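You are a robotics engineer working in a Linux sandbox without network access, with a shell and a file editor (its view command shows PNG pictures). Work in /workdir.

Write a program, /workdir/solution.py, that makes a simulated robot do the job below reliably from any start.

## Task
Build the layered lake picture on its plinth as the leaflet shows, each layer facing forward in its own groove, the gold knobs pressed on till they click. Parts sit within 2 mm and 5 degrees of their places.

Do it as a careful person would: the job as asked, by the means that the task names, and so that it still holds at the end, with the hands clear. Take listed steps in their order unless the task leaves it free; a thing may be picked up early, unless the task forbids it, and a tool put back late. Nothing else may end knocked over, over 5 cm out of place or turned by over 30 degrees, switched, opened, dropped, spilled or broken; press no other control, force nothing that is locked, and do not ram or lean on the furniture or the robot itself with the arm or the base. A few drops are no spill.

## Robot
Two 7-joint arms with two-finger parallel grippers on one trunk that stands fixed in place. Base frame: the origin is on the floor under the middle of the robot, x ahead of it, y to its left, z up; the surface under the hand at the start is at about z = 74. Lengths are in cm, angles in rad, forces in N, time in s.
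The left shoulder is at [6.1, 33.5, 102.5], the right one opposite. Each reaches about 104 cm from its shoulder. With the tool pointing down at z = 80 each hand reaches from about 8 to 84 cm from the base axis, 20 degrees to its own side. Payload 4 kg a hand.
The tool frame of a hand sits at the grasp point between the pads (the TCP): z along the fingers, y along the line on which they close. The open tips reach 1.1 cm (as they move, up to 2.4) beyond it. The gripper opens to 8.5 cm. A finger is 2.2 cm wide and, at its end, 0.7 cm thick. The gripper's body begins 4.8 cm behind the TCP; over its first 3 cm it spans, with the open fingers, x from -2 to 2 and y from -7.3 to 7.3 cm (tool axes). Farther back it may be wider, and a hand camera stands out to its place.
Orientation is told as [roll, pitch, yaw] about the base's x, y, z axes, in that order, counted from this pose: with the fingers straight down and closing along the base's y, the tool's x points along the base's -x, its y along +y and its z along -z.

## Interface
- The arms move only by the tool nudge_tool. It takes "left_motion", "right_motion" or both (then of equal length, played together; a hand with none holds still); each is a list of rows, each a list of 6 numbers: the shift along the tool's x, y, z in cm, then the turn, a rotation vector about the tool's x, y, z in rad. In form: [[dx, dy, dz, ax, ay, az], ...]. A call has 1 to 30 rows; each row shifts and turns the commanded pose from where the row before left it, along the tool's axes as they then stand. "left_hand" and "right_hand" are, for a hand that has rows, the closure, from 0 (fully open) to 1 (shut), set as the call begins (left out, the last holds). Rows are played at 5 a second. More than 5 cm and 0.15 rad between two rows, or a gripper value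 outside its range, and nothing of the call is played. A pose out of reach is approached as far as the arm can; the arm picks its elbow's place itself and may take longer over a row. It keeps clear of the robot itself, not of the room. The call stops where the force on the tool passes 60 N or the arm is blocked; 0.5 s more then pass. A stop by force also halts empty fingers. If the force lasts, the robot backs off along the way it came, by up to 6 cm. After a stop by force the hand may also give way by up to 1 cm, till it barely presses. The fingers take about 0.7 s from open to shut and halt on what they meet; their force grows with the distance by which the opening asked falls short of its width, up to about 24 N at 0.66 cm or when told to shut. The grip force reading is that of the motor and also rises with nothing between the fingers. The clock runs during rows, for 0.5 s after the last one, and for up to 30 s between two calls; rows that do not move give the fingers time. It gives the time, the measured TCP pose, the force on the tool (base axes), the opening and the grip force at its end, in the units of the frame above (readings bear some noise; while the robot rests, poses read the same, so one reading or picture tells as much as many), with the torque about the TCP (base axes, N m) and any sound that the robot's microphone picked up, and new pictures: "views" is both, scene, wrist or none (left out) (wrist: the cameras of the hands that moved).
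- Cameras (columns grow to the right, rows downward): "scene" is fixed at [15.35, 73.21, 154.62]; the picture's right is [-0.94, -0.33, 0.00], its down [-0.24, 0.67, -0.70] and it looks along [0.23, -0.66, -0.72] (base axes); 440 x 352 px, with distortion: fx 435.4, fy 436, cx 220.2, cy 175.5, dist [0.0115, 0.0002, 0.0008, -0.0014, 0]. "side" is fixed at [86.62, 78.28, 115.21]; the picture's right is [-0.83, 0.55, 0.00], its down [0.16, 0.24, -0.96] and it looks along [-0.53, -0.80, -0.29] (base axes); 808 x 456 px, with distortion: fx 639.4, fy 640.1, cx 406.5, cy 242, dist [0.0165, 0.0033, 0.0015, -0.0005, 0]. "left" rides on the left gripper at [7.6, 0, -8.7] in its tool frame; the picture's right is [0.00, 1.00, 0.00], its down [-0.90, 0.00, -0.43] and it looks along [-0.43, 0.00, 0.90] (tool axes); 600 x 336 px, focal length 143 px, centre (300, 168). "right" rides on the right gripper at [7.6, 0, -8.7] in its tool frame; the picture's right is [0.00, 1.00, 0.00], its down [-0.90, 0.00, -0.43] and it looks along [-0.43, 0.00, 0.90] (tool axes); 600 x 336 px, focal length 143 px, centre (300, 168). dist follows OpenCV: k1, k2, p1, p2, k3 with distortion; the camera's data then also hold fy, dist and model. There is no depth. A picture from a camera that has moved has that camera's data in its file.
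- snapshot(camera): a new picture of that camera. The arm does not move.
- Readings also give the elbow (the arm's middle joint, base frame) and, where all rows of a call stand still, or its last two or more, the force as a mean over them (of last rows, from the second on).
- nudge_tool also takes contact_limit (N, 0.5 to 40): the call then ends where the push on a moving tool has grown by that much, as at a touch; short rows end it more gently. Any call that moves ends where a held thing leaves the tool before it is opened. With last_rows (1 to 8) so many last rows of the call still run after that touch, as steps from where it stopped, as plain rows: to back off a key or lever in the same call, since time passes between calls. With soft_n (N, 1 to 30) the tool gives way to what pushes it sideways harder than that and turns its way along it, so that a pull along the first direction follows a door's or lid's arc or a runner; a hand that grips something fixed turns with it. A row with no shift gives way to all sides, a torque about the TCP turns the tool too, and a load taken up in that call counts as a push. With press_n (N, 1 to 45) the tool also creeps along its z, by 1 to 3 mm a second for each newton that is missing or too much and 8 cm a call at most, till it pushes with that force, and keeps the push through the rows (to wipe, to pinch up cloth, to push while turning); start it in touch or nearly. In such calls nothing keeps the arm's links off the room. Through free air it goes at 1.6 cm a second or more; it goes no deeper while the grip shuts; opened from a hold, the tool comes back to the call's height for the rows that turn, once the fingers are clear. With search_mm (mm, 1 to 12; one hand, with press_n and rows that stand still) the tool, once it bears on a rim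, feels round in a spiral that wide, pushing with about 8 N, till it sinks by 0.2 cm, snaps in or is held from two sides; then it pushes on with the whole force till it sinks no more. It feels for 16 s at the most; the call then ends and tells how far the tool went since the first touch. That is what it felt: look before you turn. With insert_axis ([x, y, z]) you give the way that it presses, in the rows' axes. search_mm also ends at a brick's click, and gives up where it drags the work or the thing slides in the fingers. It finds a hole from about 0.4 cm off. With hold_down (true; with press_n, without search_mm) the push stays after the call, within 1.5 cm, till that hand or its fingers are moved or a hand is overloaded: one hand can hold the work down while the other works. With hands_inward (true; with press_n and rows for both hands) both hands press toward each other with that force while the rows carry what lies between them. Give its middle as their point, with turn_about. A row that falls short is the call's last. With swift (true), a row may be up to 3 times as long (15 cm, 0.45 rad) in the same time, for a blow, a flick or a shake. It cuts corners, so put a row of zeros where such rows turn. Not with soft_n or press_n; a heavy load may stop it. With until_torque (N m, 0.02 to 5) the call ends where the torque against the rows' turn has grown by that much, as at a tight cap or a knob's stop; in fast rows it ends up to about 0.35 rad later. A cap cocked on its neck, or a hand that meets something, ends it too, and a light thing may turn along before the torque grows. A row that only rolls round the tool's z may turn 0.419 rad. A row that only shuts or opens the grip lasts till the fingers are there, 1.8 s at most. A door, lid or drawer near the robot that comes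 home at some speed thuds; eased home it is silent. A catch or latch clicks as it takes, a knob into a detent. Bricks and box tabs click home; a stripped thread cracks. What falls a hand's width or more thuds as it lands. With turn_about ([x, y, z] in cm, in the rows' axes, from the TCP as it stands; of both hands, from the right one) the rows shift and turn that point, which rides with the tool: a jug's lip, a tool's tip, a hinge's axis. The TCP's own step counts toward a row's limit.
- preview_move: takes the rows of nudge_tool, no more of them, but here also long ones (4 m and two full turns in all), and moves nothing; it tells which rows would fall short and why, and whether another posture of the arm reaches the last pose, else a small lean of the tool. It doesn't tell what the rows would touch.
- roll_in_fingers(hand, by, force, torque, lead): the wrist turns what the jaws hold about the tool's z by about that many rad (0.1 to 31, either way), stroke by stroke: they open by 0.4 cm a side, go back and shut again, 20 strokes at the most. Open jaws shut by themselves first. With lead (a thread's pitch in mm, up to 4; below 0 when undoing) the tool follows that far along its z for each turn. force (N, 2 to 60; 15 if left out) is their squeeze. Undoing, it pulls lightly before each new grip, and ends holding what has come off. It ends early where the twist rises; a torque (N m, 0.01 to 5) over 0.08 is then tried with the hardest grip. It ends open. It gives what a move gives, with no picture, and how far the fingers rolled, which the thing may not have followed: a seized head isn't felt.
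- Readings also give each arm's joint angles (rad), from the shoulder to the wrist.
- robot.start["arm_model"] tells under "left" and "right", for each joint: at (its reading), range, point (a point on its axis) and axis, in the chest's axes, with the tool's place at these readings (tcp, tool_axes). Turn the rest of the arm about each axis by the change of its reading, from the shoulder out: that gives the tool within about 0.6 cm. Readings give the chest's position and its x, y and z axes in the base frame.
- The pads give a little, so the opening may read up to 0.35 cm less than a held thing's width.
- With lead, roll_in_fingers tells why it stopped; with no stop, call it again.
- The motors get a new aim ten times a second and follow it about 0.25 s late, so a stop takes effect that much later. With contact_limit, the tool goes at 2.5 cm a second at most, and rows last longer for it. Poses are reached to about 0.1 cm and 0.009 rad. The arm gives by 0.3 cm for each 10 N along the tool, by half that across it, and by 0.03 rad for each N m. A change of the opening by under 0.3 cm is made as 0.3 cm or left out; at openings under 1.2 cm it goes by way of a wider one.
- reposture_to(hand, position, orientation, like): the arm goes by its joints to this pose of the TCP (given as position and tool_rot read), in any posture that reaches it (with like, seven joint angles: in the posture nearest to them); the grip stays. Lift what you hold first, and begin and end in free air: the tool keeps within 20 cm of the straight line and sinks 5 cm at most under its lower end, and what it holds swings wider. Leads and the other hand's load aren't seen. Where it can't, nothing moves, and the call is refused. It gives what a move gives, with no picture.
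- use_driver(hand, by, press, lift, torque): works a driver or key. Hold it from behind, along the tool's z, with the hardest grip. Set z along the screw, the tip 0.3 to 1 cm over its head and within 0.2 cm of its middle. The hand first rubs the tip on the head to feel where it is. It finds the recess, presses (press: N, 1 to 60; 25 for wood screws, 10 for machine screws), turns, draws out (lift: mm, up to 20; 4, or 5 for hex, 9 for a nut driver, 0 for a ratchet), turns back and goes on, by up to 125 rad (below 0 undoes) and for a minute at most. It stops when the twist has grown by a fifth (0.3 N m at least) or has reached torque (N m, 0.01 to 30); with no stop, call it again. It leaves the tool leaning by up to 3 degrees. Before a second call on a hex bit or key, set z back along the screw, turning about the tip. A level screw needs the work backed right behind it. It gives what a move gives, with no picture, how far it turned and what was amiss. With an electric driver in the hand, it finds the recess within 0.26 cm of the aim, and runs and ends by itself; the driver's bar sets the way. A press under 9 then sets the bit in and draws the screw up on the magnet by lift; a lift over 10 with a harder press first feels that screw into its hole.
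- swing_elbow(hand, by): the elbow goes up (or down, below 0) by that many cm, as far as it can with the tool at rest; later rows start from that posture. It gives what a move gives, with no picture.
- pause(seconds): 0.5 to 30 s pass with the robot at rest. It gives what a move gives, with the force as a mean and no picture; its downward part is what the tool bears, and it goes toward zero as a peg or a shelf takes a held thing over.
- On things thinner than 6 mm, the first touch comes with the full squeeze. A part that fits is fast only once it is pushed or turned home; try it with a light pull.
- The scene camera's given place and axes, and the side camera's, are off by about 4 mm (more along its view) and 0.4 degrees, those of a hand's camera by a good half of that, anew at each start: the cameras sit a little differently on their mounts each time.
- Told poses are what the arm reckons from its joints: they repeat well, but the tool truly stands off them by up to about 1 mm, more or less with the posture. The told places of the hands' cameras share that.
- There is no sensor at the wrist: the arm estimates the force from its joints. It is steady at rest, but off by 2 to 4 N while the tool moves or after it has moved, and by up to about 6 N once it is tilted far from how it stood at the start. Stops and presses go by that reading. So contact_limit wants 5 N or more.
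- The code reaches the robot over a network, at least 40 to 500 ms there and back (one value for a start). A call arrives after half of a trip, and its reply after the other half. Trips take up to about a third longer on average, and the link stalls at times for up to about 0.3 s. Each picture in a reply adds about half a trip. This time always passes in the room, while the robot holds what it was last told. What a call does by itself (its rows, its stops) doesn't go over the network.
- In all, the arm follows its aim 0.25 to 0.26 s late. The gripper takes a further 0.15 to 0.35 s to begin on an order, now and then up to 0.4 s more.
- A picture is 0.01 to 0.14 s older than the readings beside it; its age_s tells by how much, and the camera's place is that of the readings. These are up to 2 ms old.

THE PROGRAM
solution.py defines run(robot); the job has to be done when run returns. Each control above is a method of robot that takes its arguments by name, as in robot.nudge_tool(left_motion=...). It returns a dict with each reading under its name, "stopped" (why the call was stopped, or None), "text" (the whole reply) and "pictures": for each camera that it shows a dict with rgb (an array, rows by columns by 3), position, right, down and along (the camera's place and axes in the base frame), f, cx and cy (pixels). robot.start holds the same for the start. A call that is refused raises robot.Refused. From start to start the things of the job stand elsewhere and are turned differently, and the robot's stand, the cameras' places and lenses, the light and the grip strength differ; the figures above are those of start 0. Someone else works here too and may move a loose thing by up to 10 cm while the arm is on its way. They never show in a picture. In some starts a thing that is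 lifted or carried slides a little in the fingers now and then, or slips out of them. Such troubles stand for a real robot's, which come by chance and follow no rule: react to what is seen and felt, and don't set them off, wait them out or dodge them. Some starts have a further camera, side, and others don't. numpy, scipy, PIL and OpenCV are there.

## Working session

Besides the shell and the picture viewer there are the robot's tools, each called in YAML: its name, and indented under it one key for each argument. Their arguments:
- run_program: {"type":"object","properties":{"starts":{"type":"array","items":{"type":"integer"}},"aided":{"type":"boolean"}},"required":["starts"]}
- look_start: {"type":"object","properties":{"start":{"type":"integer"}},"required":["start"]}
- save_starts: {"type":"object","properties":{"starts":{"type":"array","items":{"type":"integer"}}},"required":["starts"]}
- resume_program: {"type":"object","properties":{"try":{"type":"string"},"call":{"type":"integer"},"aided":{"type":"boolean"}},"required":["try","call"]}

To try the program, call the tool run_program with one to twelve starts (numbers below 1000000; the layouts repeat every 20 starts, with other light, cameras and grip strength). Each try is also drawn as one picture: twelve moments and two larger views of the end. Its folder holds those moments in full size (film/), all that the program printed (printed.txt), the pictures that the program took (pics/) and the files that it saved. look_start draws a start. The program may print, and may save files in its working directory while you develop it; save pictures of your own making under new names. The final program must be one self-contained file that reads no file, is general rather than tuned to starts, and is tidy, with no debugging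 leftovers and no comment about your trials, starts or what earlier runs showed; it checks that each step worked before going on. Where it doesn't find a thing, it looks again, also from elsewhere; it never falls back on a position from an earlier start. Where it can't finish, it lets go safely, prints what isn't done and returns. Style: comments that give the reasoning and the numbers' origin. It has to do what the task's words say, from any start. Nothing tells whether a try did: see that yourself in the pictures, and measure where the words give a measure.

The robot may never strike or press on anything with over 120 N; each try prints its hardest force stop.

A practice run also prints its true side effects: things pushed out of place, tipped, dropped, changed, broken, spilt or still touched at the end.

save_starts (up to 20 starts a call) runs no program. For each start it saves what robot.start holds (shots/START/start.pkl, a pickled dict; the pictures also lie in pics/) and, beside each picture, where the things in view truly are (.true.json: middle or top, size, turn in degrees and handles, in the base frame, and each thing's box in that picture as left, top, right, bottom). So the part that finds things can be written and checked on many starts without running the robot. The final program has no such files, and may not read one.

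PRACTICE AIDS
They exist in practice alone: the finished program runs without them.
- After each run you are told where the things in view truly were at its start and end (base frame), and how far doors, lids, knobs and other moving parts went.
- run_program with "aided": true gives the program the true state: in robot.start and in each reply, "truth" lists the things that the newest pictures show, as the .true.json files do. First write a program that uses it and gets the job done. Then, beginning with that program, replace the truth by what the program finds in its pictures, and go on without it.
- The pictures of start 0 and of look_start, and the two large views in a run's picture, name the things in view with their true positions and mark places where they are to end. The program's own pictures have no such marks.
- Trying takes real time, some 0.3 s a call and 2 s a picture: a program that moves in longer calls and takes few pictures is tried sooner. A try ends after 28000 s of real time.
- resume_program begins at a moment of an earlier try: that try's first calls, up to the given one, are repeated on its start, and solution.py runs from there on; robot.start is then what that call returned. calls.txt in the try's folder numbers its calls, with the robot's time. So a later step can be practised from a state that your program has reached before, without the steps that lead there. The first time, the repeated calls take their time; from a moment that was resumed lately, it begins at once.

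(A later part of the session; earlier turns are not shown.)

```bash
cd /workdir; cat src/m_builder.py
```

```text
# ---------------------------------------------------------------- the job

TOP = TABLE + PLINTH[2] + PANEL[2]      # of the sides' panels, once they stand in the plinth
CLEAR = TOP + 6.5                       # TCP height at which empty fingers pass over pins and knobs
WALL = 42.0                             # a wall may stand this far to the right of the frame board's middle


def camera_over(point, z, yaw):
    """The tool pose, fingers down, that puts the camera at height z over the point."""
    pose = hand_down([0, 0, 0], yaw)
    return pose.shifted([point[0], point[1], z] - pose.R @ MOUNT.p)


def refine(views, pose, edges, spread, reaches=(6, 3, 1.5), boxes=None):
    """Fit a thing's pose to the pictures; spread is its expected error along and about its axes."""
    fit = Fit(views, lambda x: [(v.camera, pose.moved(x)) for v in views], edges, np.zeros(6),
              np.maximum(spread, 1e-4), reaches, boxes)
    return pose.moved(fit.x), fit


def slid_in_pads(view, held, edges, height, shift, least=0.03):
    """A part that slides may also turn, about its point at this height, and move across by about shift.

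    Returns its pose in the tool's frame. Under 0.03 rad a picture is no surer of the turn than the grip was.
    """
    pivot = Pose(held([0, 0, height]))

    def slid(x):
        return pivot.moved([x[0], 0, 0, 0, x[1], 0]) * pivot.inv * held

    fit = Fit([view], lambda x: [(view.camera, view.tool * slid(x))], edges, [0, 0], [shift, 0.1], (14, 4, 2))
    note("  slid", view.index, "%.2f %.1f" % (fit.x[0], np.degrees(fit.x[1])), fit.count, fit.sought)
    return slid(fit.x * [1, abs(fit.x[1]) > least]) if fit.share > 0.7 else held


class Builder:
    def __init__(self, robot):
        self.right, self.left = Hand(robot, "right"), Hand(robot, "left")
        self.parked, self.calibrated = set(), set()
        self.active = self.right        # the hand at work
        self.plinth = self.board = self.rack_board = self.rack_pose = None
        self.built = []                 # (pose, low, high) of what stands on the plinth, in its frame
        self.marks = []                 # (pose, edges) of those things that help to measure it
        self.spare = []                 # the box of the side that still stands on its board
        self.rack = {}                  # the slot of each layer that isn't built in yet
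        self.rack_sure = False          # whether the rack was last found where it was expected
        self.last = None                # where the step's side, layer or plate was last known to be
        self.astray = False             # whether it has to be sought
        self.crowns = []                # (seat, height) of the knobs and roses in their places
        self.overview, self.emptied = None, []      # the last high picture, and spots cleared since
        self.misses = []                # tool poses at which a knob or rose could not be gripped
        self.passed_on = []             # places at which one was left to the other hand
        self.leaflet_x = None

    # ---- hands

    def park(self, hand):
        """Out to its own side, clear of the other arm and of the work."""
        if hand not in self.parked:
            shoulder = hand.chain.points[1]
            place = [shoulder[0] + 36, shoulder[1] + np.copysign(18, shoulder[1]), TOP + 19]
            place[1] = max(place[1], hand.chain.wall + 13)          # the camera stands out by 10 cm
            self.reach(hand, [hand_down(place, k * np.pi / 4) for k in range(8)], CLEAR + 4)
            self.parked.add(hand)

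    def other(self, hand):
        return self.left if hand is self.right else self.right

    def use(self, hand):
        self.park(self.other(hand))
        self.parked.discard(hand)
        self.active = hand
        if hand not in self.calibrated and self.plinth:
            self.calibrate(hand)

    @staticmethod
    def effort(hand, poses):
        """How far the last joint has to turn, and the tool to lean, to pass these poses; inf if out of reach."""
        postures = [hand.chain.posture(pose, margin=0.25) for pose in poses]
        if any(q is None for q in postures):
            return np.inf
        rolls = np.array([hand.q[6] + hand.q[2]] + [q[6] for q in postures])
        awkward = 4 * np.maximum(np.abs(rolls[1:]) - 2.2, 0).sum() + 30 * any(q[2] for q in postures)
        return np.abs(np.diff(rolls)).sum() + awkward + 100 * max(1 + pose.R[2, 2] for pose in poses)

    def easiest(self, hand, options, poses=lambda option: [option], extra=0.0):
        efforts = np.array([self.effort(hand, poses(option)) for option in options]) + extra
        if not options or efforts.min() == np.inf:
            raise Awkward("out of the %s hand's reach" % hand.side)
        return options[int(efforts.argmin())]

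    def reach(self, hand, poses, height, extra=0.0):
        """Go to the easiest of these poses to which there is a way."""
        efforts = np.array([self.effort(hand, [pose]) for pose in poses]) + extra
        for k in np.argsort(efforts)[:min(np.isfinite(efforts).sum(), 3)]:
            with suppress(Awkward):
                return hand.travel(poses[k], height)
        raise Awkward("out of the %s hand's reach" % hand.side)

    def strain(self, hand, kind, grip, seats):
        """The least effort of bringing a part to a seat in this grip, from the height at which it is measured."""
        return min(self.effort(hand, [(self.plinth * seat * grip.pose).raised(z) for z in (kind.rise, 0)]) for seat in seats)

    def easiest_grip(self, hand, kind, part, seats):
        """The tool's pose on a part, and the width, of the grip that best suits its place and one of its seats."""
        ways = list(product(kind.usual[:kind.plain], seats))
        grip, _ = self.easiest(hand, ways, lambda way: [part * way[0].pose, self.plinth * way[1] * way[0].pose],
                               [grip.flaw + 50 * np.isinf(self.strain(hand, kind, grip, [seat])) for grip, seat in ways])
        return grip.pose, grip.width

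    def look_down(self, hand, point, z, yaws=np.arange(8) * np.pi / 4):
        """A picture from over the point; from lower down if the arm can't hold the camera so high."""
        poses = [camera_over(point, z, yaw) for yaw in yaws]
        poses = [pose.at_height(min(pose.p[2], hand.chain.ceiling(pose) - 1)) for pose in poses]
        lowest = min(z + MOUNT.p[2], max(pose.p[2] for pose in poses)) - 3
        self.reach(hand, [pose for pose in poses if pose.p[2] > max(lowest, CLEAR - 2)], hand.safe)
        return hand.look()

    # ---- the plinth

    def boxes(self, view, load=None, plinth=None):
        """What hides the plinth; a load is (pose in the tool's frame, low, high)."""
        boxes = [Box((plinth or self.plinth) * pose, low, high) for pose, low, high in self.built]
        return boxes + ([Box(view.tool * load[0], *load[1:])] if load else [])

    def top_marks(self, view, pose):
        return [e.placed(place) for place, more in self.marks for e in more(view, pose * place)]

    def edges(self, view, pose):
        return plinth_edges(view, pose) + self.top_marks(view, pose)

    def track_plinth(self, view, load=None, guesses=()):
        """Measure the plinth near where it was last seen, or near other guesses. False if it isn't there."""
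        def fitted(guess, *reaches):
            return refine([view], guess, self.edges, [0.5, 0.5, 0.05, 0, 0, 0.05], (*reaches, 6, 3, 1.5),
                          lambda view: self.boxes(view, load, guess))

        pose, fit = fitted(self.plinth)
        if fit.share < 0.75:
            pose, fit = max([(pose, fit), fitted(self.plinth, 14, 10), *map(fitted, guesses)], key=lambda found: found[1].share)
        note("  plinth", view.index, fit.x[:3], "%.2f" % np.degrees(fit.x[5]), fit.error[:2], fit.count, fit.sought)
        if fit.share < 0.55 or fit.error[:2].max() > 0.1:
            return False
        self.plinth = pose.at_height(TABLE + PLINTH[2])
        return True

    def seek_plinth(self, hand):
        """Look for the plinth from high up. What is built on it hides part of it, so its wood is only a hint."""
        for shift in ([0, 0], [-6, -8], [-6, 8]):
            view = self.look_down(hand, self.plinth.p[:2] + shift, TOP + 27)
            pose, _ = find_plinth([view], self.plinth.p)
            pose = pose * flat(0, 0, 0, np.pi * (abs(wrap(pose.yaw - self.plinth.yaw)) > np.pi / 2))
            note("  sought plinth", pose.p)
            if self.track_plinth(view, None, [pose * Pose([x, y, 0]) for x in np.arange(-3, 4, 1.5) for y in (-1.5, 0, 1.5)]):
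                return
        raise Trouble("the plinth isn't to be seen")

    def face_plinth(self, view):
        """Settle which way the plinth faces: its dark slots lie toward the back."""
        spots = np.array([[s * SLOT[0], y, -0.2] for s in (-1, 1) for y in np.arange(1.4, 3.1, 0.2)])
        ways = [self.plinth, self.plinth * flat(0, 0, 0, np.pi)]
        self.plinth = min(ways, key=lambda way: view.sample(view.pixels(way(spots)), view.colours.light).mean())

    def calibrate(self, hand):
        """Find how the camera sits on its mount, from three turns of the hand over the plinth."""
        for _ in range(3):
            away = self.plinth.p - hand.chain.points[0]
            yaws = np.arctan2(away[1], away[0]) - np.radians([70, 180, 290])
            views = []
            for yaw in yaws[::-1 if (hand.q[6] + hand.q[2]) < 0 else 1]:
                hand.travel(camera_over(self.plinth.p, TOP + 15.5, yaw), CLEAR)
                views.append(hand.look())
                if len(views) == 1 and not self.built:
                    self.plinth, _ = find_plinth(views, self.plinth.p)
                    self.face_plinth(views[0])
            guess = self.plinth
            # The mount is said to be off by about 3 mm and 0.3 degrees.
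            fit = Fit(views, lambda x: [(v.told.moved(x[:6]), guess.moved(np.r_[x[6:9], 0, 0, x[9]])) for v in views],
                      self.edges, np.zeros(10), [0.3] * 3 + [0.005] * 3 + [1, 1, 0.02, 0.1], (7, 4, 2, 1.5), self.boxes)
            note("cal", hand.side, MOUNT.R @ fit.x[:3], np.degrees(fit.x[3:6]), fit.x[6:9], fit.count, fit.sought)
            if fit.share > 0.75:
                hand.fix = Pose().moved(fit.x[:6])
                self.plinth = guess.moved(np.r_[fit.x[6:9], 0, 0, fit.x[9]])
                self.plinth.p[2] = TABLE + PLINTH[2]
                self.calibrated.add(hand)
                return
            self.seek_plinth(hand)
        raise Trouble("the %s camera could not be calibrated" % hand.side)

    def survey(self, hand):
        """Find the plinth and the two boards from high over the middle of the table."""
        for place in ([40, -4], [48, -14], [32, 4]):
            view = self.look_down(hand, place, TOP + 35, [0, -np.pi])
            plinth, plinth_fit = find_plinth([view])
            plate, plate_fit = find_plate([view], footprint(plinth, 10, 6.4))
            board, board_fit = find_board([view], near(plate.p, 14))
            rack, rack_fit = find_board([view], ~near(board.p, 25))
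            note("survey", plinth.p, plinth_fit, plate.p, plate_fit, board.p, board_fit, rack.p, rack_fit)
            if min(plinth_fit, plate_fit) > 0.45 and min(board_fit, rack_fit) > 0.3:
                self.plinth, self.board, self.rack_board = plinth, board, rack
                self.rack_pose = rack * flat(0, 0, 0, np.pi / 2)
                self.leaflet_x = board.p[0] + 16
                self.right.chain.wall = board.p[1] - WALL
                return
        raise Trouble("the plinth and the two boards aren't all to be seen")

    def hover(self, hand, poses_for, *load):
        """Go to one of poses_for(plinth), the first if it can be, and look; follow the plinth if it has moved."""
        for _ in range(3):
            poses = poses_for(self.plinth)
            self.reach(hand, poses, hand.safe, 25 * np.arange(len(poses)))
            view = hand.look()
            if self.track_plinth(view, load):
                return view
            self.seek_plinth(hand)
        raise Trouble("the plinth can't be measured")

    # ---- the sides

    def board_views(self, hand, board):
        """Two pictures from over a board, and the board in them."""
        for _ in range(2):
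            views = [self.look_down(hand, board.p[:2] + [6 * s, 1.5 * s], TOP + 27, [-np.pi / 2, np.pi / 2]) for s in (-1, 1)]
            found, fit = find_board(views, near(board.p, 14))
            note("  board", found.p, np.degrees(found.yaw), fit)
            if fit < 0.3:
                raise Trouble("a board isn't to be seen")
            moved, board = np.linalg.norm(found.p - board.p), found
            if moved < 3:
                break
        return views, board

    def take_side(self, hand, kind, slots):
        self.last = self.board
        views, self.board = self.board_views(hand, self.board)
        sides = find_sides(views, footprint(self.board, *BOARD[:2]))
        if not sides:
            raise Trouble("no side stands on the board")
        side, *others = sorted(sides, key=lambda side: np.linalg.norm(side.p - self.plinth.p))
        self.spare = [Box(other, *SIDE_BOX) for other in others]
        grip, width = self.easiest_grip(hand, kind, side, slots)
        end_on = self.easiest(hand, [way.pose for way in kind.usual[:2]], lambda look: [side * look, side * grip])
        for good in (0.75, 0.65, 0.55):         # a doubtful fit has to come out the same again
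            hand.travel((side * end_on).raised(6), CLEAR, min(width + 2, 7.4))
            view = hand.look()
            side, fit = refine([view], side, side_edges, [0.4, 0.4, 0.05, 0.003, 0.003, 0.08])
            note("side seen", view.index, fit.x[:3], np.degrees(fit.x[3:]), fit.count, fit.sought)
            if fit.share < 0.45:
                break
            if fit.share > good and (good == 0.75 or np.abs(fit.x[:2]).max() < 0.15):
                return self.take(hand, side, grip, width)
        raise Trouble("the side isn't where it was")

    def take(self, hand, part, grip, width, frail=False):
        """Come down on a part and grip it. Returns its pose in the tool's frame."""
        goal = part * grip
        hand.travel(goal.raised(np.clip(hand.aim.p[2] - goal.p[2], 3.5, 6)), hand.aim.p[2])
        return self.close_on(hand, part, grip, width, frail=frail)

    @staticmethod
    def close_on(hand, part, grip, width, slack=0.0, frail=False):
        """Go straight on to a part and grip it; the tips may meet the ground up to slack before they are there."""
        start, goal, opening = hand.aim, part * grip, hand.width
        if hand.advance(goal, 0.5, 8):
            if np.linalg.norm(hand.pose.p - goal.p) > slack:
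                hand.move(start)
                raise Trouble("the fingers met something on their way")
            # They stay on it with about 5 N, for all that they reach further as they shut.
            hand.play([hand.aim * Pose([0, 0, finger_reach(opening) - finger_reach(width) + 0.15])])
        got = hand.pinch(width) if frail else hand.grip(0)
        note("  gripped %.2f %.0f N" % (got, hand.reply[hand.side + "_gripper_force"]), goal.inv(hand.pose.p))
        if abs(got - width) > 0.08 + 0.08 * width:
            hand.grip(opening)
            hand.move(start)
            raise Trouble("the fingers closed to %.2f cm, not %.2f" % (got, width))
        hand.origin = goal, opening
        # The pads turn and centre the part; only its place along them stays as it was seen.
        held = hand.look().tool.inv * part
        hand.held = Pose(np.array([1, 0, 1]) * held.p + [0, grip.inv.p[1], 0], grip.inv.R)
        return hand.held

    def fetch(self, hand, kind, seats, from_kit):
        """Take a big part in a grip that will do at one of its seats. Returns the hand that has it, and how."""
        return self.rescue(kind, seats) if self.astray else (hand, from_kit(hand, kind, seats))

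    def set_side(self, hand):
        # The far one first, so that the second needn't pass over it.
        slots = [flat(sign * SLOT[0], SLOT[1], 0, np.pi * (sign > 0)) for sign in (-1, 1)]
        slot = max((slot for slot in slots if not any(np.allclose(slot.p, pose.p) for pose, *_ in self.built)),
                   key=lambda slot: np.linalg.norm((self.plinth * slot).p - self.board.p))
        hand, held = self.fetch(hand, Side(), [slot], self.take_side)
        hand.safe = max(hand.safe, CLEAR + 9)
        hand.move((hand.aim.raised(2.4), 0.8))
        if not any(self.plug_side(hand, slot, held) for _ in range(2)):
            raise Trouble("the side's tenon doesn't go into its slot")
        self.right_side(hand, slot, held)
        self.built.append((slot, *SIDE_BOX))
        self.spare = []
        self.marks.append((slot, top_edges))

    def plug_side(self, hand, slot, held):
        """Bring the held side's tenon into its slot. Returns whether it went in."""
        # The pads hold 3 cm of the side, so it may hang up to that much lower than it was taken.
        self.hover(hand, lambda plinth: [(plinth * slot * held.inv).raised(TENON + 3.3)], held, *SIDE_BOX)
        seat, height = self.plinth * slot, 3.3
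        for _ in range(3):
            # A touch beside the slot tells how far it has slid.
            home = seat * held.inv
            hand.move(hand.aim.raised(0.5), home.shifted(0.5 * seat.R[:, 0]).raised(TENON + height))
            rim = hand.touch(home.p[2] + TENON - 0.6)
            slide, height = rim - home.p[2] - TENON, 0.7
            note("  rim %.2f" % slide)
            if abs(slide) < 0.25:
                break
            view = hand.look()
            held = view.tool.inv * (view.tool * held).raised(-slide)
            held = slid_in_pads(view, held, held_side_edges, PANEL[2] - 1, 0.5)
        fed = hand.feed(home, rim, rim - TENON + 0.1, pattern(0.13, 0.35))
        hand.move(hand.aim.raised(0 if fed else 2))
        return fed

    def right_side(self, hand, slot, held):
        """Press the side home and let go. A tenon can wedge with the side leaning; then it is set upright."""
        width, grip = hand.width, held.inv
        for _ in range(3):
            hand.press(10)
            hand.let_go(min(width + 2, 7.4), 6)
            self.last, self.astray = self.plinth * slot, True       # should the check fail, this is where to look
            view = self.look_down(hand, self.last.p, TOP + 15, hand.aim.yaw + np.arange(4) * np.pi / 2)
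            if not self.track_plinth(view, (view.tool.inv * self.last, *SIDE_BOX)):
                self.seek_plinth(hand)
            seat = self.plinth * slot
            _, fit = refine([view], seat, top_edges, [0.3, 0.6, 0.1, 0, 0, 0.01], (10, 5, 2, 1.5))
            note("  side top", view.index, fit.x[:3], fit.count, fit.sought)
            if fit.share < 0.4:
                raise Trouble("the side doesn't stand in its slot")
            if abs(fit.x[1]) < 0.25:            # the ribs' bevels take up 0.3 cm
                return
            self.take(hand, seat * Pose([0, 0, 0.1], turn([-fit.x[1] / PANEL[2], 0, 0])), grip, width)
            hand.origin = None
            hand.check(hand.play(hand.line((seat * grip).raised(0.1), 0.15)))
        raise GiveUp("a side sticks aslant in its slot")

    # ---- the layers

    def read_rack(self, hand):
        """Find the rack, and by their colours which layer stands in which slot."""
        views, self.rack_board = self.board_views(hand, self.rack_board)
        slots = list(self.rack.values()) or range(-3, 4)
        pose, fit = find_rack(views, slots, self.rack_board)
        if fit < 0.3:
            raise Trouble("the layers aren't to be seen in their rack")
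        self.rack_pose = pose
        if not self.rack:
            tints = [layer_tint(views, pose * Pose([0, RACK_PITCH * k, 0])) for k in slots]
            costs = np.array([[layer.unlike(seen) for seen in tints] for layer in LAYERS])
            _, chosen = linear_sum_assignment(costs)
            note("rack", pose.p, np.degrees(pose.yaw), fit, chosen, costs[np.arange(7), chosen])
            self.rack = {layer: slots[k] for layer, k in zip(LAYERS, chosen)}

    def stand(self, layer):
        return self.rack_pose * Pose([0, RACK_PITCH * self.rack[layer], 0])

    def take_layer(self, hand, kind, grooves):
        if self.rack:
            self.last = self.stand(kind)
        if not self.rack_sure:
            self.read_rack(hand)
        self.last = layer = self.stand(kind)
        self.rack_sure = False
        grip, width = self.easiest_grip(hand, kind, layer, grooves)
        for looks in range(3):
            over = camera_over(layer.p, layer.p[2] + LAYER[2] + 15.5, (layer * grip).yaw - np.pi)
            hand.travel(over * Pose([0.3, 0, 0]), hand.aim.p[2] if looks else CLEAR, 1.7)
            view = hand.look()
            fits = [(*refine([view], layer * leaning(lean), layer_edges, [0.6, 0.4, 0.3, 0.003, 0.002, 0.04], (7, 7, 3, 1.5)), lean)
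                    for lean in (0, 1, -1)]
            layer, fit, lean = max(fits, key=lambda found: found[1].share - 0.15 * abs(found[2]))
            layer = flat(*layer.p[:2], TABLE + BOARD[2], layer.yaw)
            note(kind.name, view.index, fit.x[:3], np.degrees(fit.x[3:]), fit.error[:2], fit.count, fit.sought, lean or "")
            if fit.share < 0.5:
                break
            if fit.share > 0.8 and fit.error[0] < 0.06:
                self.rack_pose, self.rack_sure = layer * self.stand(kind).inv * self.rack_pose, True
                return self.take(hand, layer * leaning(lean), grip, width)
        raise Trouble("the %s isn't where it was" % kind.name)

    def set_layer(self, hand, kind):
        groove = Pose([0, SLOT[1] + GROOVE_PITCH * (3 - LAYERS.index(kind)), 0])
        hand, held = self.fetch(hand, kind, [groove], self.take_layer)
        hand.safe = max(hand.safe, CLEAR + 8.5)
        hand.move((hand.aim.raised(1.6), 0.8))
        # From beside the plinth, best from behind, the lower corner shows against the table and the frame is in sight.
        lookouts = [Pose([0, y, PANEL[2] + 3.5]) for y in (7.5, -7.5)]
        seen, along = None, 0.0
        for across in (0, 0, 0, 0.15, -0.15, 0, 0.3, -0.3, 0.15, -0.15, 0, 0):
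            view = self.hover(hand, lambda plinth: [plinth * pose * held.inv for pose in lookouts], held, *LAYER_BOX)
            # From one picture to the next, even the least turn in the pads shows.
            before, seen = seen, slid_in_pads(view, seen or held, layer_corner, LAYER[2] - 0.5, 0.001, 0)
            held = seen * before.inv * held if before else slid_in_pads(view, held, layer_corner, LAYER[2] - 0.5, 0.001)
            end = self.slide_in(hand, self.plinth * groove * Pose([along, across, 0]), held)
            if end is None:
                break
            along, hand.safe = np.clip(along - 0.2 * end, -0.6, 0.6), hand.aim.p[2]      # the mouth is 0.55 cm too wide
        else:
            raise Trouble("the %s doesn't slide in" % kind.name)
        self.seat_layer(hand, self.plinth * groove, kind.name)
        del self.rack[kind]
        self.built.append((groove, *LAYER_BOX))
        hand.rise(4)
        self.track_plinth(hand.look())

    @staticmethod
    def slide_in(hand, seat, held):
        """Lower a layer into its grooves. If it won't go, draw it out and tell which end met something (-1, 0, 1)."""
        home = seat * held.inv
        # The fingers are thicker than the gap to the last layer, so they stop just over its top.
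        tips = home([[-1.1, 0, finger_reach(0)], [1.1, 0, finger_reach(0)]])[:, 2].min()
        hand.move(home.raised(PANEL[2] + 3.5))
        # 4 N on a corner turn the layer in the pads. The force reading misses that, but the arm's give shows it.
        gives = []
        for height in (PANEL[2] + 1.2, PANEL[2] - 0.55, PANEL[2] - 1.2, TOP + 0.1 - tips):
            goal = hand.aim.at_height(home.p[2] + height)
            stopped = hand.advance(goal, 0.5, 8)
            gives.append(np.r_[hand.pose.p[2] - goal.p[2], turn_of(hand.pose.R @ goal.R.T) @ seat.R[:, 1]])
            lag, tilt = gives[-1] - gives[0]
            note("  give %.2f %.2f" % (lag, np.degrees(tilt)), stopped)
            if stopped or (lag > 0.14 and len(gives) < 4):
                note("  blocked", hand.pose.p - home.p)
                hand.move((home.at_height(max(hand.pose.p[2], home.p[2] + PANEL[2]) + 0.5), 1.5), home.raised(PANEL[2] + 3.5))
                return -np.sign(tilt) * (abs(tilt) > 0.003)
        return None

    @staticmethod
    def seat_layer(hand, seat, name):
        """Let the layer run down its last 3 cm. If the shutting fingers still meet it, they push it down."""
        hand.play([hand.aim] * 2, 1.3)
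        hand.origin, hand.safe = None, CLEAR
        if hand.grip(0) < 0.12:
            return
        tool = hand_down(hand.aim.p, hand.aim.yaw - np.pi)
        hand.move(hand.aim.raised(4), tool.raised(4), opening=1.3)
        for _ in range(3):                      # it wedges like a drawer, so the higher end has to give first
            ends = [seat([x, 0, LAYER[2]]) for x in (-4.5, 4.5)]
            heights = []
            for end in ends:
                heights.append(hand.feel(tool, end, -0.1, 3.8))
                hand.move(hand.aim.at_height(tool.p[2] + 4))
            note("  ends", heights)
            if max(heights) < 0.25:
                return
            hand.feel(tool, ends[int(np.argmax(heights))], -0.1, 3.8)
            hand.press(15)
            hand.move(hand.aim.at_height(tool.p[2] + 4))
        raise GiveUp("the %s sticks in its grooves" % name)

    # ---- the top plate

    def take_plate(self, hand, kind, seats):
        self.last = self.board
        view = self.look_down(hand, self.board.p, TOP + 24)
        plate, fit = find_plate([view], footprint(self.plinth, 10, 6.4))
        if fit < 0.45:
            raise Trouble("the top plate isn't to be seen")
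        plate = plate.at_height(TABLE + 2.3)
        grip, width = self.easiest_grip(hand, kind, plate, seats)
        hand.travel(plate * grip * Pose([-MOUNT.p[0] + 1, 0, -10]), CLEAR, 6.9)
        view = hand.look()
        plate, fit = refine([view], plate, plate_edges, [0.5, 0.5, 0.3, 0, 0, 0.05])
        note("plate", view.index, plate.p, fit.x[:3], np.degrees(fit.x[3:]), fit.count, fit.sought)
        if fit.share < 0.6:
            raise Trouble("the top plate isn't where it was")
        return self.take(hand, plate, grip, width)

    def find_pins(self, hand):
        """The sides lean a little in their slots, so this gives the plinth's pose as their tops have it."""
        self.use(hand)
        view = self.hover(hand, lambda plinth: sorted(
            (camera_over(plinth([0, SLOT[1], 0]), TOP + 15.5, plinth.yaw + yaw) for yaw in (np.pi / 2, -np.pi / 2)),
            key=lambda pose: self.effort(hand, [pose])))
        frame, fit = refine([view], self.plinth, self.top_marks, [0.2, 0.2, 0.05, 0, 0, 0.02], (3, 2, 1.5))
        note("  pins", view.index, fit.x[:3], np.degrees(fit.x[5]), fit.error[:2], fit.count, fit.sought)
        return frame.at_height(self.plinth.p[2]) if fit.share > 0.5 else self.plinth

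    def set_plate(self, hand):
        frame = self.find_pins(hand)
        seats = [flat(0, SLOT[1], PANEL[2] + PLATE[2], yaw) for yaw in (0, np.pi)]      # it fits either way round
        hand, held = self.fetch(hand, Plate(), seats, self.take_plate)
        seat = self.easiest(hand, seats, lambda seat: [frame * seat * held.inv])
        hand.safe = max(hand.safe, CLEAR + 1)
        hand.move((hand.aim.raised(1.6), 0.8))
        # From beside the frame the plate shows against the table, and the camera sees that the pins are still there.
        middle = -0.6 * (seat * held.inv)(MOUNT.p)[0]
        self.reach(hand, [frame * Pose([middle, y, PIN + 4]) * seat * held.inv for y in (8, -11)], hand.safe, [0, 50])
        view = hand.look()
        _, fit = refine([view], frame, self.top_marks, [0.3, 0.3, 0.1, 0, 0, 0.02], boxes=lambda view: [Box(view.tool * held, *PLATE_BOX)])
        note("  pins again", view.index, fit.x[:3], np.degrees(fit.x[5]), fit.error[:2], fit.count, fit.sought)
        if fit.share < 0.4 or np.abs(fit.x[:2]).max() > 0.5:
            raise Trouble("the frame isn't where it was")
        plate, fit = refine([view], view.tool * held, held_plate_edges, [0.2, 0.1, 0.5, 0.01, 0.02, 0.01], (8, 8, 4, 2, 1.5))
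        note("  held", view.index, fit.x[:3], np.degrees(fit.x[3:]), fit.count, fit.sought)
        home = frame * seat * (plate.inv * view.tool if fit.share > 0.7 else held.inv)
        hand.move(home.raised(PIN + 4))
        if not hand.feed(home, home.p[2] + PIN + 0.1, home.p[2] - 0.2, pattern(0.12, 0.3)):
            raise Trouble("the top plate doesn't go on the pins")
        hand.press(12)
        note("  plate depth", hand.pose.p - home.p)
        if hand.pose.p[2] > home.p[2] + 0.4:
            raise Trouble("the top plate didn't go down over the pins")
        hand.let_go(6.9, 6)
        self.built.append((seat, *PLATE_BOX))
        self.marks = [(seat, fitted_plate_edges)]
        self.track_plinth(hand.look())
```

```bash
cd /workdir; cat src/n_rescue.py; cat src/g_fallen.py
```

```text
    # ---- big parts that have fallen

    def furniture(self):
        """What the gripper has to keep off at all times, the table aside."""
        x, y, z = PLINTH
        # The leaflet leans back by some 30 degrees from a foot that lies 16 cm or more beyond the boards' middle.
        leaflet = Pose([self.leaflet_x, self.plinth.p[1], TABLE], turn([0, 0.5, 0]))
        return [Box(leaflet, [0, -32, 0], [30, 32, 32]),
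                Box(self.plinth, [-x, -y, -z], [x, y, 0]),
                *(Box(self.rack_pose * Pose([0, RACK_PITCH * k, 0]), *RAILS) for k in range(-3, 4)),
                *(Box(board, np.negative(BOARD), [*BOARD[:2], 0]) for board in (self.board, self.rack_board)),
                Box(Pose([0, self.right.chain.wall, 0]), [0, -50, 0], [150, 0, 200]),
                *(Box(Pose(hand.chain.points[1]), [-9, -9, -40], [9, 9, 10]) for hand in (self.left, self.right))]

    def standing(self, kind, part):
        """The big parts but this one. A layer on which it lies has been pushed over as far as its slot allows."""
        boxes = [Box(self.plinth * pose, low, high) for pose, low, high in self.built] + self.spare
        boxes += [Box(self.plinth * pose, [-0.4, -0.4, 0], [0.4, 0.4, PANEL[2] + PIN]) for pose, *_ in self.built[:2]]
        if not self.rack and len(self.built) < 3:
            return boxes + [Box(self.rack_pose, [-8, -13, 0], [8, 13, LAYER[2]])]
        for stand in (self.stand(layer) for layer in self.rack if layer is not kind):
            rim = stand.inv(part(border(kind.box, 0, 0.5)))
            across = np.sign(rim[:, 1].mean())
            touched = Box(Pose(), *LAYER_BOX).distance(rim).min() < 0.2
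            boxes.append(Box(stand * leaning(across * touched), *LAYER_BOX))
        return boxes

    def seek(self, kind):
        """Find a big part that lies anyhow. Returns its pose, the pictures and their stains."""
        leaflet, *wooden = self.furniture()[:9]
        # What may have the part's colour is left out, and so is the floor before the table's edge.
        alike = [leaflet, Box(Pose([self.board.p[0] - 21, 0, TABLE]), [-200, -200, -1], [0, 200, 0.5])]
        alike += [Box(self.plinth * pose, low, high) for pose, low, high in self.built[:2]]
        if not isinstance(kind, Layer):
            alike += self.standing(kind, self.last) + wooden * isinstance(kind, Plate)
        last = self.last(kind.middle)
        for place in [last] + sorted((self.board.p, self.plinth.p, self.rack_board.p), key=lambda p: np.linalg.norm(p - last)):
            for height, radius in ((22, 20), (17, 5)):
                hand, views = self.left if place[1] > 0 else self.right, []
                self.use(hand)
                for yaw, shift in ((0, -11), (0, 11), (np.pi / 2, 11), (np.pi / 2, -11)):
                    with suppress(Awkward):
                        views.append(self.look_down(hand, place + about_z(yaw) @ [0, shift, 0], TOP + height, [yaw, yaw + np.pi]))
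                stains = [stain(view, kind, alike) for view in views]
                pose, cost = find_fallen(views, stains, kind, place, radius)
                note("  sought", kind.name, len(views), pose(kind.middle), "tilt %.0f cost %.2f" % (tilt_of(pose), cost))
                place = pose(kind.middle)
                if cost > 0.3 or len(views) < 2:
                    break
            else:
                pose, fit = refine(views, kind.faced(pose, views, self.last), kind.edges, [0.3] * 3 + [0.06] * 3, (3, 2, 1.5))
                self.last = kind.on_table(pose)
                note("  found", views[-1].index, self.last(kind.middle), "tilt %.0f yaw %.0f" % (tilt_of(self.last), np.degrees(self.last.yaw)), fit.count, fit.sought)
                return self.last, views, stains
        raise Trouble("the %s isn't to be seen" % kind.name)

    def handover(self, giver, kind, grip, seats):
        """How the other hand can take a part over: (a cost, the part's pose, that hand's grip).

        The hands meet high before the robot in a V, each coming from its own side.
        """
        taker, options = self.other(giver), [(np.inf, None, None)]
        toward = np.sign(taker.chain.points[1][1]) * Y
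        for other in kind.usual:
            a, b = grip.pose.R[:, 2], other.pose.R[:, 2]
            room = min(box.distance(other.pose(np.r_[BODY, other.fingers])).min() for box in hand_boxes(grip.pose, grip.width))
            if abs(a @ b) < 0.6 and room > 0.8:
                strain = self.strain(taker, kind, other, seats)
                R = np.c_[toward, -UP, np.cross(UP, toward)] @ np.array([unit(a - b), unit(a + b), unit(np.cross(a, b))])
                for yaw in (0, 0.4, -0.4):
                    part = Pose([46, 0, TOP + 22], about_z(yaw) @ R) * Pose(-kind.middle)
                    effort = self.effort(giver, [part * grip.pose]) + self.effort(taker, [part * other.pose * BACK, part * other.pose])
                    options.append((0.1 * effort + 0.2 * strain + 3 * max(3 - room, 0) + 2 * abs(yaw) + other.flaw, part, other))
        return min(options, key=lambda option: option[0])

    def plan_rescue(self, kind, part, views, stains, boxes, seats):
        """The hand and the grip with which to pick a part up, and the handover if one is needed."""
        def hole(points):           # judged from the two pictures that show them most squarely
            seen = [(abs(unit(part.inv(view.camera.p) - points[0])[1]), view.sample(view.pixels(part(points))[None], pixels).min())
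                    for view, pixels in zip(views, stains)]
            return min([away for _, away in sorted(seen) if not np.isnan(away)][-2:], default=0) > 0.5

        ground, furniture, options = Ground(views, part(border(kind.box, 0.5))), self.furniture(), []
        for grip in kind.usual + kind.others(hole):
            tool = part * grip.pose
            if tool.R[2, 2] > -0.25 or not self_clear(tool):
                continue
            fingers, body = tool(grip.fingers - [0, 0, SLACK]), tool(BODY)
            if clearance(body, boxes) < 0.5 or clearance(fingers, furniture) <= 0:
                continue
            # The standing parts are light and give way, so the fingers may graze one if there is no better way.
            crowd = sum(np.maximum(margin - box.distance(points), 0).sum()
                        for box in boxes for points, margin in ((fingers, 0.35), (body, 1.2)))
            tried = sum(np.linalg.norm(miss.p - tool.p) < 1.5 and miss.R[:, 2] @ tool.R[:, 2] > 0.9 for miss in self.misses)
            options.append((grip.flaw + 10 * crowd + 0.3 * ground.occupied(fingers) + 15 * (1 + tool.R[2, 2]) + 30 * tried, grip))
        best = (np.inf, None)
        for (cost, grip), hand in product(sorted(options, key=lambda option: option[0]), (self.left, self.right)):
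            tool = part * grip.pose
            if cost < best[0] and hand.chain.ceiling(tool) > CLEAR:
                cost += 0.1 * self.effort(hand, [tool * BACK, tool])
                if grip in kind.usual and self.strain(hand, kind, grip, seats) < np.inf:
                    best = min(best, (cost, hand, grip, None), key=lambda way: way[0])
                elif cost < best[0]:
                    more, *handover = self.handover(hand, kind, grip, seats)
                    best = min(best, (cost + more, hand, grip, handover), key=lambda way: way[0])
        if best[1] is None:
            raise Trouble("the %s can't be gripped as it lies" % kind.name)
        note("  plan cost %.1f" % best[0], best[1].side, best[2].pose.p, best[2].pose.R[:, 2], best[2].width, "tilt %.0f" % (180 - tilt_of(part * best[2].pose)), best[3] and kind.usual.index(best[3][1]))
        return best[1:]

    def take_up(self, hand, kind, part, grip, boxes):
        """Measure a big part from nearby, and grip it along the tool's axis. Returns its pose in the tool's frame."""
        views, hull = [], np.r_[BODY, grip.fingers]
        for y in (5, -5, 0):
            way = [part * grip.pose * BACK * Pose([0, share * y, 0]) for share in (1, 0.6, 0.3)]
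            if not y or (self.effort(hand, way) < np.inf and all(clearance(pose(hull), boxes) > 1 for pose in way)):
                hand.travel(way[0], 0 if views else CLEAR + 8, grip.opening)
                views.append(hand.look())
        # Its height is the least sure, so the fit starts from two.
        part, fit = max((refine(views, part.raised(z), kind.edges, [0.3] * 3 + [0.05] * 3, (10, 6, 3, 1.5), lambda view: boxes)
                         for z in (0, 0.7)), key=lambda found: found[1].share)
        note("  near", len(views), views[-1].index, fit.x[:3], np.degrees(fit.x[3:]), fit.error[:3], fit.count, fit.sought)
        if fit.share < 0.4:
            raise Trouble("the %s isn't where it was" % kind.name)
        hand.move(part * grip.pose * Pose([0, 0, -5]))
        return self.close_on(hand, part, grip.pose, grip.width, SLACK + 0.2)

    def rescue(self, kind, seats):
        """Pick a big part up from wherever it lies. Returns the hand that has it in a usual grip, and how."""
        part, views, stains = self.seek(kind)
        boxes = self.furniture() + self.standing(kind, part)
        hand, grip, handover = self.plan_rescue(kind, part, views, stains, boxes, seats)
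        taker = self.other(hand)
        if handover and taker not in self.calibrated:
            self.use(taker)
        self.use(hand)
        self.misses.append(part * grip.pose)
        held = self.take_up(hand, kind, part, grip, boxes)
        hand.safe = CLEAR + 12
        hand.move((hand.aim.raised(3), 0.6))
        if not handover:
            return hand, held
        hand.travel(handover[0] * held.inv, hand.safe)
        self.parked.discard(taker)
        held = self.take_up(taker, kind, *handover, hand_boxes(hand.aim, grip.width))
        # Should the part not go in, it is set down before the plinth or behind it, wherever there is more room.
        x = self.plinth.p[0] + 14 * np.sign(self.leaflet_x + 20 - 2 * self.plinth.p[0])
        self.last = Pose([x, self.plinth.p[1], TABLE - 1], self.plinth.R @ seats[0].R)
        taker.origin = self.last * held.inv, taker.origin[1]
        taker.safe, self.active = hand.safe, taker
        hand.let_go(grip.opening, 0)
        hand.move((hand.aim * BACK, 2))
        self.park(hand)
        return taker, held


# ---------------------------------------------------------------- fallen parts

X, Y = np.eye(3)[:2]
BACK = Pose([0, 0, -8])         # from a grip to the place from which the hand looks at it
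SLACK = 0.5                     # by so much the ground may stop the fingertips short of a grip


def border(box, margin, spacing=2.0):
    """Points round a flat box's two long axes, halfway through it and this far outside it."""
    low, high = np.array(box, float)
    thin = np.argmin(high - low)
    middle, half = (low + high) / 2, np.diag((high - low) / 2 + margin)
    a, b = np.delete(half, thin, 0)
    corners = middle + np.array([a + b, a - b, -a - b, b - a])
    return np.concatenate([np.linspace(p, q, int(np.linalg.norm(q - p) / spacing) + 1, endpoint=False)
                           for p, q in zip(corners, np.roll(corners, -1, 0))])


def box_edges(eye, box, cue, shown=lambda face: True):
    """The outline of those faces of a box that are in sight and shown: their long edges with any other face."""
    ends, edges = np.array(box), []
    for k in np.flatnonzero(ends[1] - ends[0] > 2):
        i, j = (k + 1) % 3, (k + 2) % 3
        for a, b in np.ndindex(2, 2):
            faces = (2 * a - 1) * np.eye(3)[i], (2 * b - 1) * np.eye(3)[j]
            seen = [(eye - ends[end]) @ face > 0 and shown(face) for end, face in zip((a, b), faces)]
            if seen[0] != seen[1]:
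                line = ends + np.outer([0.3, -0.3], np.eye(3)[k])
                line[:, i], line[:, j] = ends[a, i], ends[b, j]
                edges.append(segment(*line, faces[int(seen[0])], cue, 0.12, 0.4))
    return edges


class Grip:
    """The tool's pose in a part's frame, the width between the pads, and a cost for what speaks against it."""

    def __init__(self, pose, width, flaw=0.0):
        self.pose, self.width, self.flaw = pose, width, flaw
        self.opening = 1.1 + 1.1 * width

    @property
    def fingers(self):
        """Points through the whole length of the fingers, in the tool's frame."""
        pads = finger_points(self.width, self.opening)
        return np.r_[pads, pads - [0, 0, 1.8]]


def grips_at(point, inward, closing, width, depth, slants):
    """Grips over an edge: the pads' leading corner passes the point by depth."""
    return [Grip(Pose(point + (depth - 1.1 * abs(np.sin(slant))) * inward, np.c_[np.cross(y, inward), y, inward] @ turn([0, slant, 0]))
                 * Pose([0, 0, -finger_reach(width)]), width, 15 + 4 * abs(slant))
            for y in (closing, -closing) for slant in slants]


class Big:
    """A big part. inner points lie on it and outer ones beside it, as it is seen from any side.

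    usual holds the grips in which it can be fitted. others(clear) gives those that only serve to hand
    it over; clear(points) tells whether the pictures show a hole at these points.
    """
    name, box, inner, outer, usual = "", None, None, None, []
    plain = 4                   # so many of the usual grips suit its place in the kit
    rise = 6.0                  # how high over its seat it is held for a look

    @property
    def middle(self):
        return np.mean(self.box, 0)

    @property
    def corners(self):
        return np.array(list(product(*zip(*self.box))))

    def flipped(self, pose, axis):
        return pose * Pose(self.middle, turn(np.pi * axis)) * Pose(-self.middle)

    def on_table(self, pose):
        """The pose, raised if it was measured to reach into the table."""
        return pose.raised(max(TABLE - pose(self.corners)[:, 2].min(), 0))

    def edges(self, view, pose):
        return box_edges(pose.inv(view.camera.p), self.box, self.cue(view))


class Side(Big):
    name, box = "side", SIDE_BOX
    inner, outer = np.r_[border(box, -0.4), border(box, -1.8)], border(box, 0.7, 1.3)
    # The pads take the panel's back and the ribs, or, where the wrist can't turn so, its narrow ends.
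    usual = [Grip(hand_down([RIB / 2, 0, PANEL[2] - 3.0 + finger_reach(width)], yaw), width, 15 * (width > 2))
             for yaw, width in ((np.pi / 2, 1.4), (-np.pi / 2, 1.4), (0, 6.0), (np.pi, 6.0))]

    @staticmethod
    def mask(colours):
        """The teal panel, or pale ribs with dark grooves between them."""
        grooves = ndimage.grey_closing(colours.light, 5) - colours.light > 0.3
        ribbed = ndimage.binary_opening(ndimage.binary_closing(grooves, np.ones((5, 5))), np.ones((7, 7)))
        return ndimage.binary_dilation(ribbed) | colours.teal

    def edges(self, view, pose):
        """The outline of the teal faces; from over the ribs, that of the whole side against the pale ground."""
        eye = pose.inv(view.camera.p)
        if unit(eye - self.middle)[0] < 0.6:
            return box_edges(eye, (self.box[0], PANEL), lambda rgb: -3 * woodness(rgb), lambda face: face[0] < 1)
        edges = [edge for edge in box_edges(eye, self.box, lambda rgb: ink(rgb) / 2) if edge.points[:, 2].max() > 0]
        return edges + [segment([0.3, -1.5, -TENON], [0.3, 1.5, -TENON], -UP, ink, 0.24)]

    def faced(self, pose, views, _):
        """Of the four ways round, the one with teal on its back and the tenon's wood at its foot."""
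        def share(view, points, mask):
            return view.sample(view.pixels(points), np.float32(mask)).mean() * view.shows(points).all()

        def merit(way):
            back = way([[-PANEL[0], y, z] for y in (-2, -1, 0, 1, 2) for z in (2, 4, 6, 8)])
            tenon = way([[0, y, -0.8] for y in (-1.5, -1.1, 1.1, 1.5)])
            return sum(unit(back.mean(0) - view.camera.p) @ way.R[:, 0] * (2 * share(view, back, view.colours.teal) - 1)
                       * view.shows(back).all() + share(view, tenon, view.colours.dyed(-70, -25, 0.15)) for view in views)

        return max([pose] + [self.flipped(pose, axis) for axis in np.eye(3)], key=merit)

    def others(self, _):
        grips = []
        for z in (1.5, 3.5, 5.5):
            for sign in (-1, 1):
                middle = np.array([RIB / 2, 0, z])
                grips += grips_at(middle + 0.7 * sign * X, -sign * X, Y, 6.0, 1.3, (0, -0.5, 0.5))
                grips += grips_at(middle + PANEL[1] * sign * Y, -sign * Y, X, 1.4, 2.5, (0, -0.5, 0.5))
        return grips


class Layer(Big):
    box, rise = LAYER_BOX, PANEL[2] + 3.5
    # The top bar sits deep in the pads. A lean serves where the rack is too near for the elbow,
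    # and a shift toward the camera's side where something is in the way.
    usual = [Grip(hand_down([-shift * np.cos(yaw), 0, LAYER[2] - depth], yaw, lean) * Pose([0, 0, -finger_reach(0)]), 2 * LAYER[1], 4 * shift)
             for lean, depth, shift in ((0, 2.8, 0), (0.45, 2.1, 0), (0, 2.8, 3.0)) for yaw in (0, np.pi)]

    def __init__(self, name, colour, hues, band):
        """colour is its tint against the table's; up to the height band it is solid."""
        self.name, self.colour, self.hues, self.band = name, colour, hues, band
        self.inner = np.r_[border(self.box, -0.4), [[x, 0, band - 0.5] for x in range(-4, 5, 2)]]
        self.outer = np.array([*border(self.box, 0.4), *([x, 0, 8] for x in range(-4, 5, 2) if band < 8)])

    def unlike(self, seen):
        """How far a tint is from its own; lightness counts less, as it depends on the shade."""
        return np.linalg.norm((seen - self.colour) * [1, 1, 0.3], axis=-1)

    def cue(self, view):
        """Its own colour, so that a bar's inner edge isn't taken for the outer one."""
        return lambda rgb: -self.unlike(tint(rgb) - view.colours.base)

    def mask(self, colours):
        if self.hues:
            return colours.dyed(*self.hues, 0.27)
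        # Grey, and darker than what lies either side of it; a shadow is wider.
        return (colours.strength < 0.2) & (colours.light < np.minimum(ndimage.grey_closing(colours.light, 35) - 0.35, -0.3))

    def faced(self, pose, _, last):
        """A layer falls on its lower edge and topples over that, so its length keeps its way."""
        even = not 1.5 < self.band < 8          # the outline doesn't tell top from bottom
        if pose.R[2, 2] < -0.3 or (even and pose.R[:, 2] @ (UP + 0.05 * (pose(self.middle) - last.p) * [1, 1, 0]) < 0):
            pose = self.flipped(pose, X)
        return pose if pose.R[:, 0] @ last.R[:, 0] > 0 else self.flipped(pose, UP)

    def others(self, clear):
        """By its faces at any edge, or, with one finger through the cut-out, by a bar's two edges."""
        w, t, h = LAYER
        bar = 1.15 if self.band < 1.5 else 0.97
        rims = [(np.array([s * w, 0, z]), -s * X) for s in (-1, 1) for z in np.linspace(1.6, 8.5, 13)]
        rims += [(np.array([x, 0, h / 2 + s * h / 2]), -s * UP) for s in (-1, 1) for x in np.linspace(-5.4, 5.4, 9)]
        grips = []
        for point, inward in rims:
            grips += grips_at(point, inward, Y, 2 * t, 2.1, (0, -0.35, 0.35, -0.7, 0.7, -1.0, 1.0))
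            finger = [point + (bar + a) * inward + b * np.cross(inward, Y) for a in (0.5, 1.1) for b in (-1, -0.3, 0.3, 1)]
            if self.band < 8 and clear(np.array(finger)):
                for sign in (-1, 1):
                    grips += grips_at(point + bar / 2 * inward + sign * t * Y, -sign * Y, inward, bar, 2 * t + 0.3, (0, -0.45, 0.45))
        return grips


# The leaflet's order, from the back to the front.
LAYERS = [Layer("sky layer", (0.48, -0.67, -0.4), (-90, -53), 9.6),
          Layer("mountain layer", (0.2, 0.3, -0.8), (45, 90), 4.8),
          Layer("pines layer", (0.02, -0.03, -1.2), None, 3.9),
          Layer("lake layer", (-0.42, 0.43, -0.7), (120, 153), 3.4),
          Layer("boat layer", (0.85, -0.08, -0.95), (-25, 5), 2.0),
          Layer("reeds layer", (-0.15, -0.55, -0.4), (-140, -100), 1.7),
          Layer("window mount", (-0.27, 0.04, -1.15), (153, 195), 1.1)]


class Plate(Big):
    name, box, plain = "top plate", PLATE_BOX, 2
    inner = np.r_[border(box, -0.35), [[s * 6.0, y, -0.35] for s in (-1, 1) for y in (-1.5, 0, 1.5)]]
    outer = np.r_[border(box, 0.6), [[x, y, -0.35] for x in range(-4, 5, 2) for y in (-1, 1)]]
    # The pads take the long edges, and end 0.6 cm under the plate or on what it lies on.
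    usual = [Grip(hand_down([0, 0, finger_reach(2 * PLATE[1]) - PLATE[2] - under], yaw), 2 * PLATE[1], 1 - under)
             for under in (0.6, 0.1) for yaw in (0, np.pi)]

    @staticmethod
    def mask(colours):
        return colours.wood

    def cue(self, view):
        return lambda rgb: 3 * woodness(rgb)

    def faced(self, pose, *_):
        return pose if pose.R[2, 2] > 0 else self.flipped(pose, X)

    @staticmethod
    def others(_):
        """By its faces, at an end or at a long bar."""
        (x, y, t), slants = PLATE, (0, -0.5, 0.5, -0.9, 0.9)
        rims = [(np.array([s * x, 0, -t / 2]), -s * X) for s in (-1, 1)]
        rims += [(np.array([k * 6.6, s * y, -t / 2]), -s * Y) for s in (-1, 1) for k in (-1, 1)]
        return [grip for point, inward in rims for grip in grips_at(point, inward, UP, t, 2.2, slants)]


def stain(view, kind, boxes):
    """How many pixels each pixel is from the part's colour, below 0 within it; nan where these boxes are seen."""
    pixels = np.indices(view.rgb.shape[:2])[::-1].reshape(2, -1).T
    known = view.shows(view.on_level(pixels, TABLE), boxes, 0.3) & (view.rays(pixels)[:, 2] < -0.2)
    known = known.reshape(view.rgb.shape[:2])
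    mask = ndimage.binary_opening(kind.mask(view.colours) & known, np.ones((2, 2)))
    blobs, _ = ndimage.label(mask)
    mask &= np.bincount(blobs.ravel())[blobs] > 40
    return np.float32(np.where(known, ndimage.distance_transform_edt(~mask) - ndimage.distance_transform_edt(mask), np.nan))


def find_fallen(views, stains, kind, centre, radius):
    """The pose of a big part that lies anyhow, and its cost: 0 is a perfect fit, 0.35 as good as none.

    Many poses are tried, each with one axis level; the best breed, in ever finer steps.
    """
    points, count = np.float32(np.r_[kind.inner, kind.outer] - kind.middle), len(kind.inner)

    def costs(p, R, far):
        world = points @ np.float32(R).transpose(0, 2, 1) + np.float32(p)[:, None]
        total = np.maximum(TABLE - 0.7 - world[..., 2].min(1), 0)
        for view, pixels in zip(views, stains):
            away = view.sample(view.pixels(world), pixels) * np.linalg.norm(p - view.camera.p, axis=1)[:, None] / view.f
            cost = np.c_[np.clip((away[:, :count] + 0.2) / far, 0, 1), np.clip(0.3 - 1.5 * away[:, count:], 0, 0.6)]
            total = total + np.nan_to_num(cost, nan=0.35).mean(1) / len(views)
        return total

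    rng, n, brood = np.random.default_rng(0), 30000, 15
    rolled = np.array([np.roll(np.eye(3), k, 0) for k in range(3)])
    R = Rotation.from_euler("ZX", rng.uniform(-np.pi, np.pi, (n, 2))).as_matrix() @ rolled[rng.integers(3, size=n)]
    p = np.c_[centre[:2] + rng.uniform(-radius, radius, (n, 2)),
              TABLE + rng.exponential(2.0, n) - (R[:, 2] @ points[:count].T).min(1)]
    for size in 2.5 * 0.8 ** np.arange(16):
        cost = costs(p, R, max(1.5 * size, 0.6))
        best = np.repeat(np.argsort(cost)[:250], brood)
        step = size * rng.normal(size=(len(best), 6)) * rng.random((len(best), 1))
        step[::brood] = 0
        p, R = p[best] + step[:, :3], R[best] @ Rotation.from_rotvec(step[:, 3:] / 5).as_matrix()
        R[1::brood] *= [1, -1, -1]          # one of each brood is turned end over end
    return Pose(p[0], R[0]) * Pose(-kind.middle), cost.min()
```

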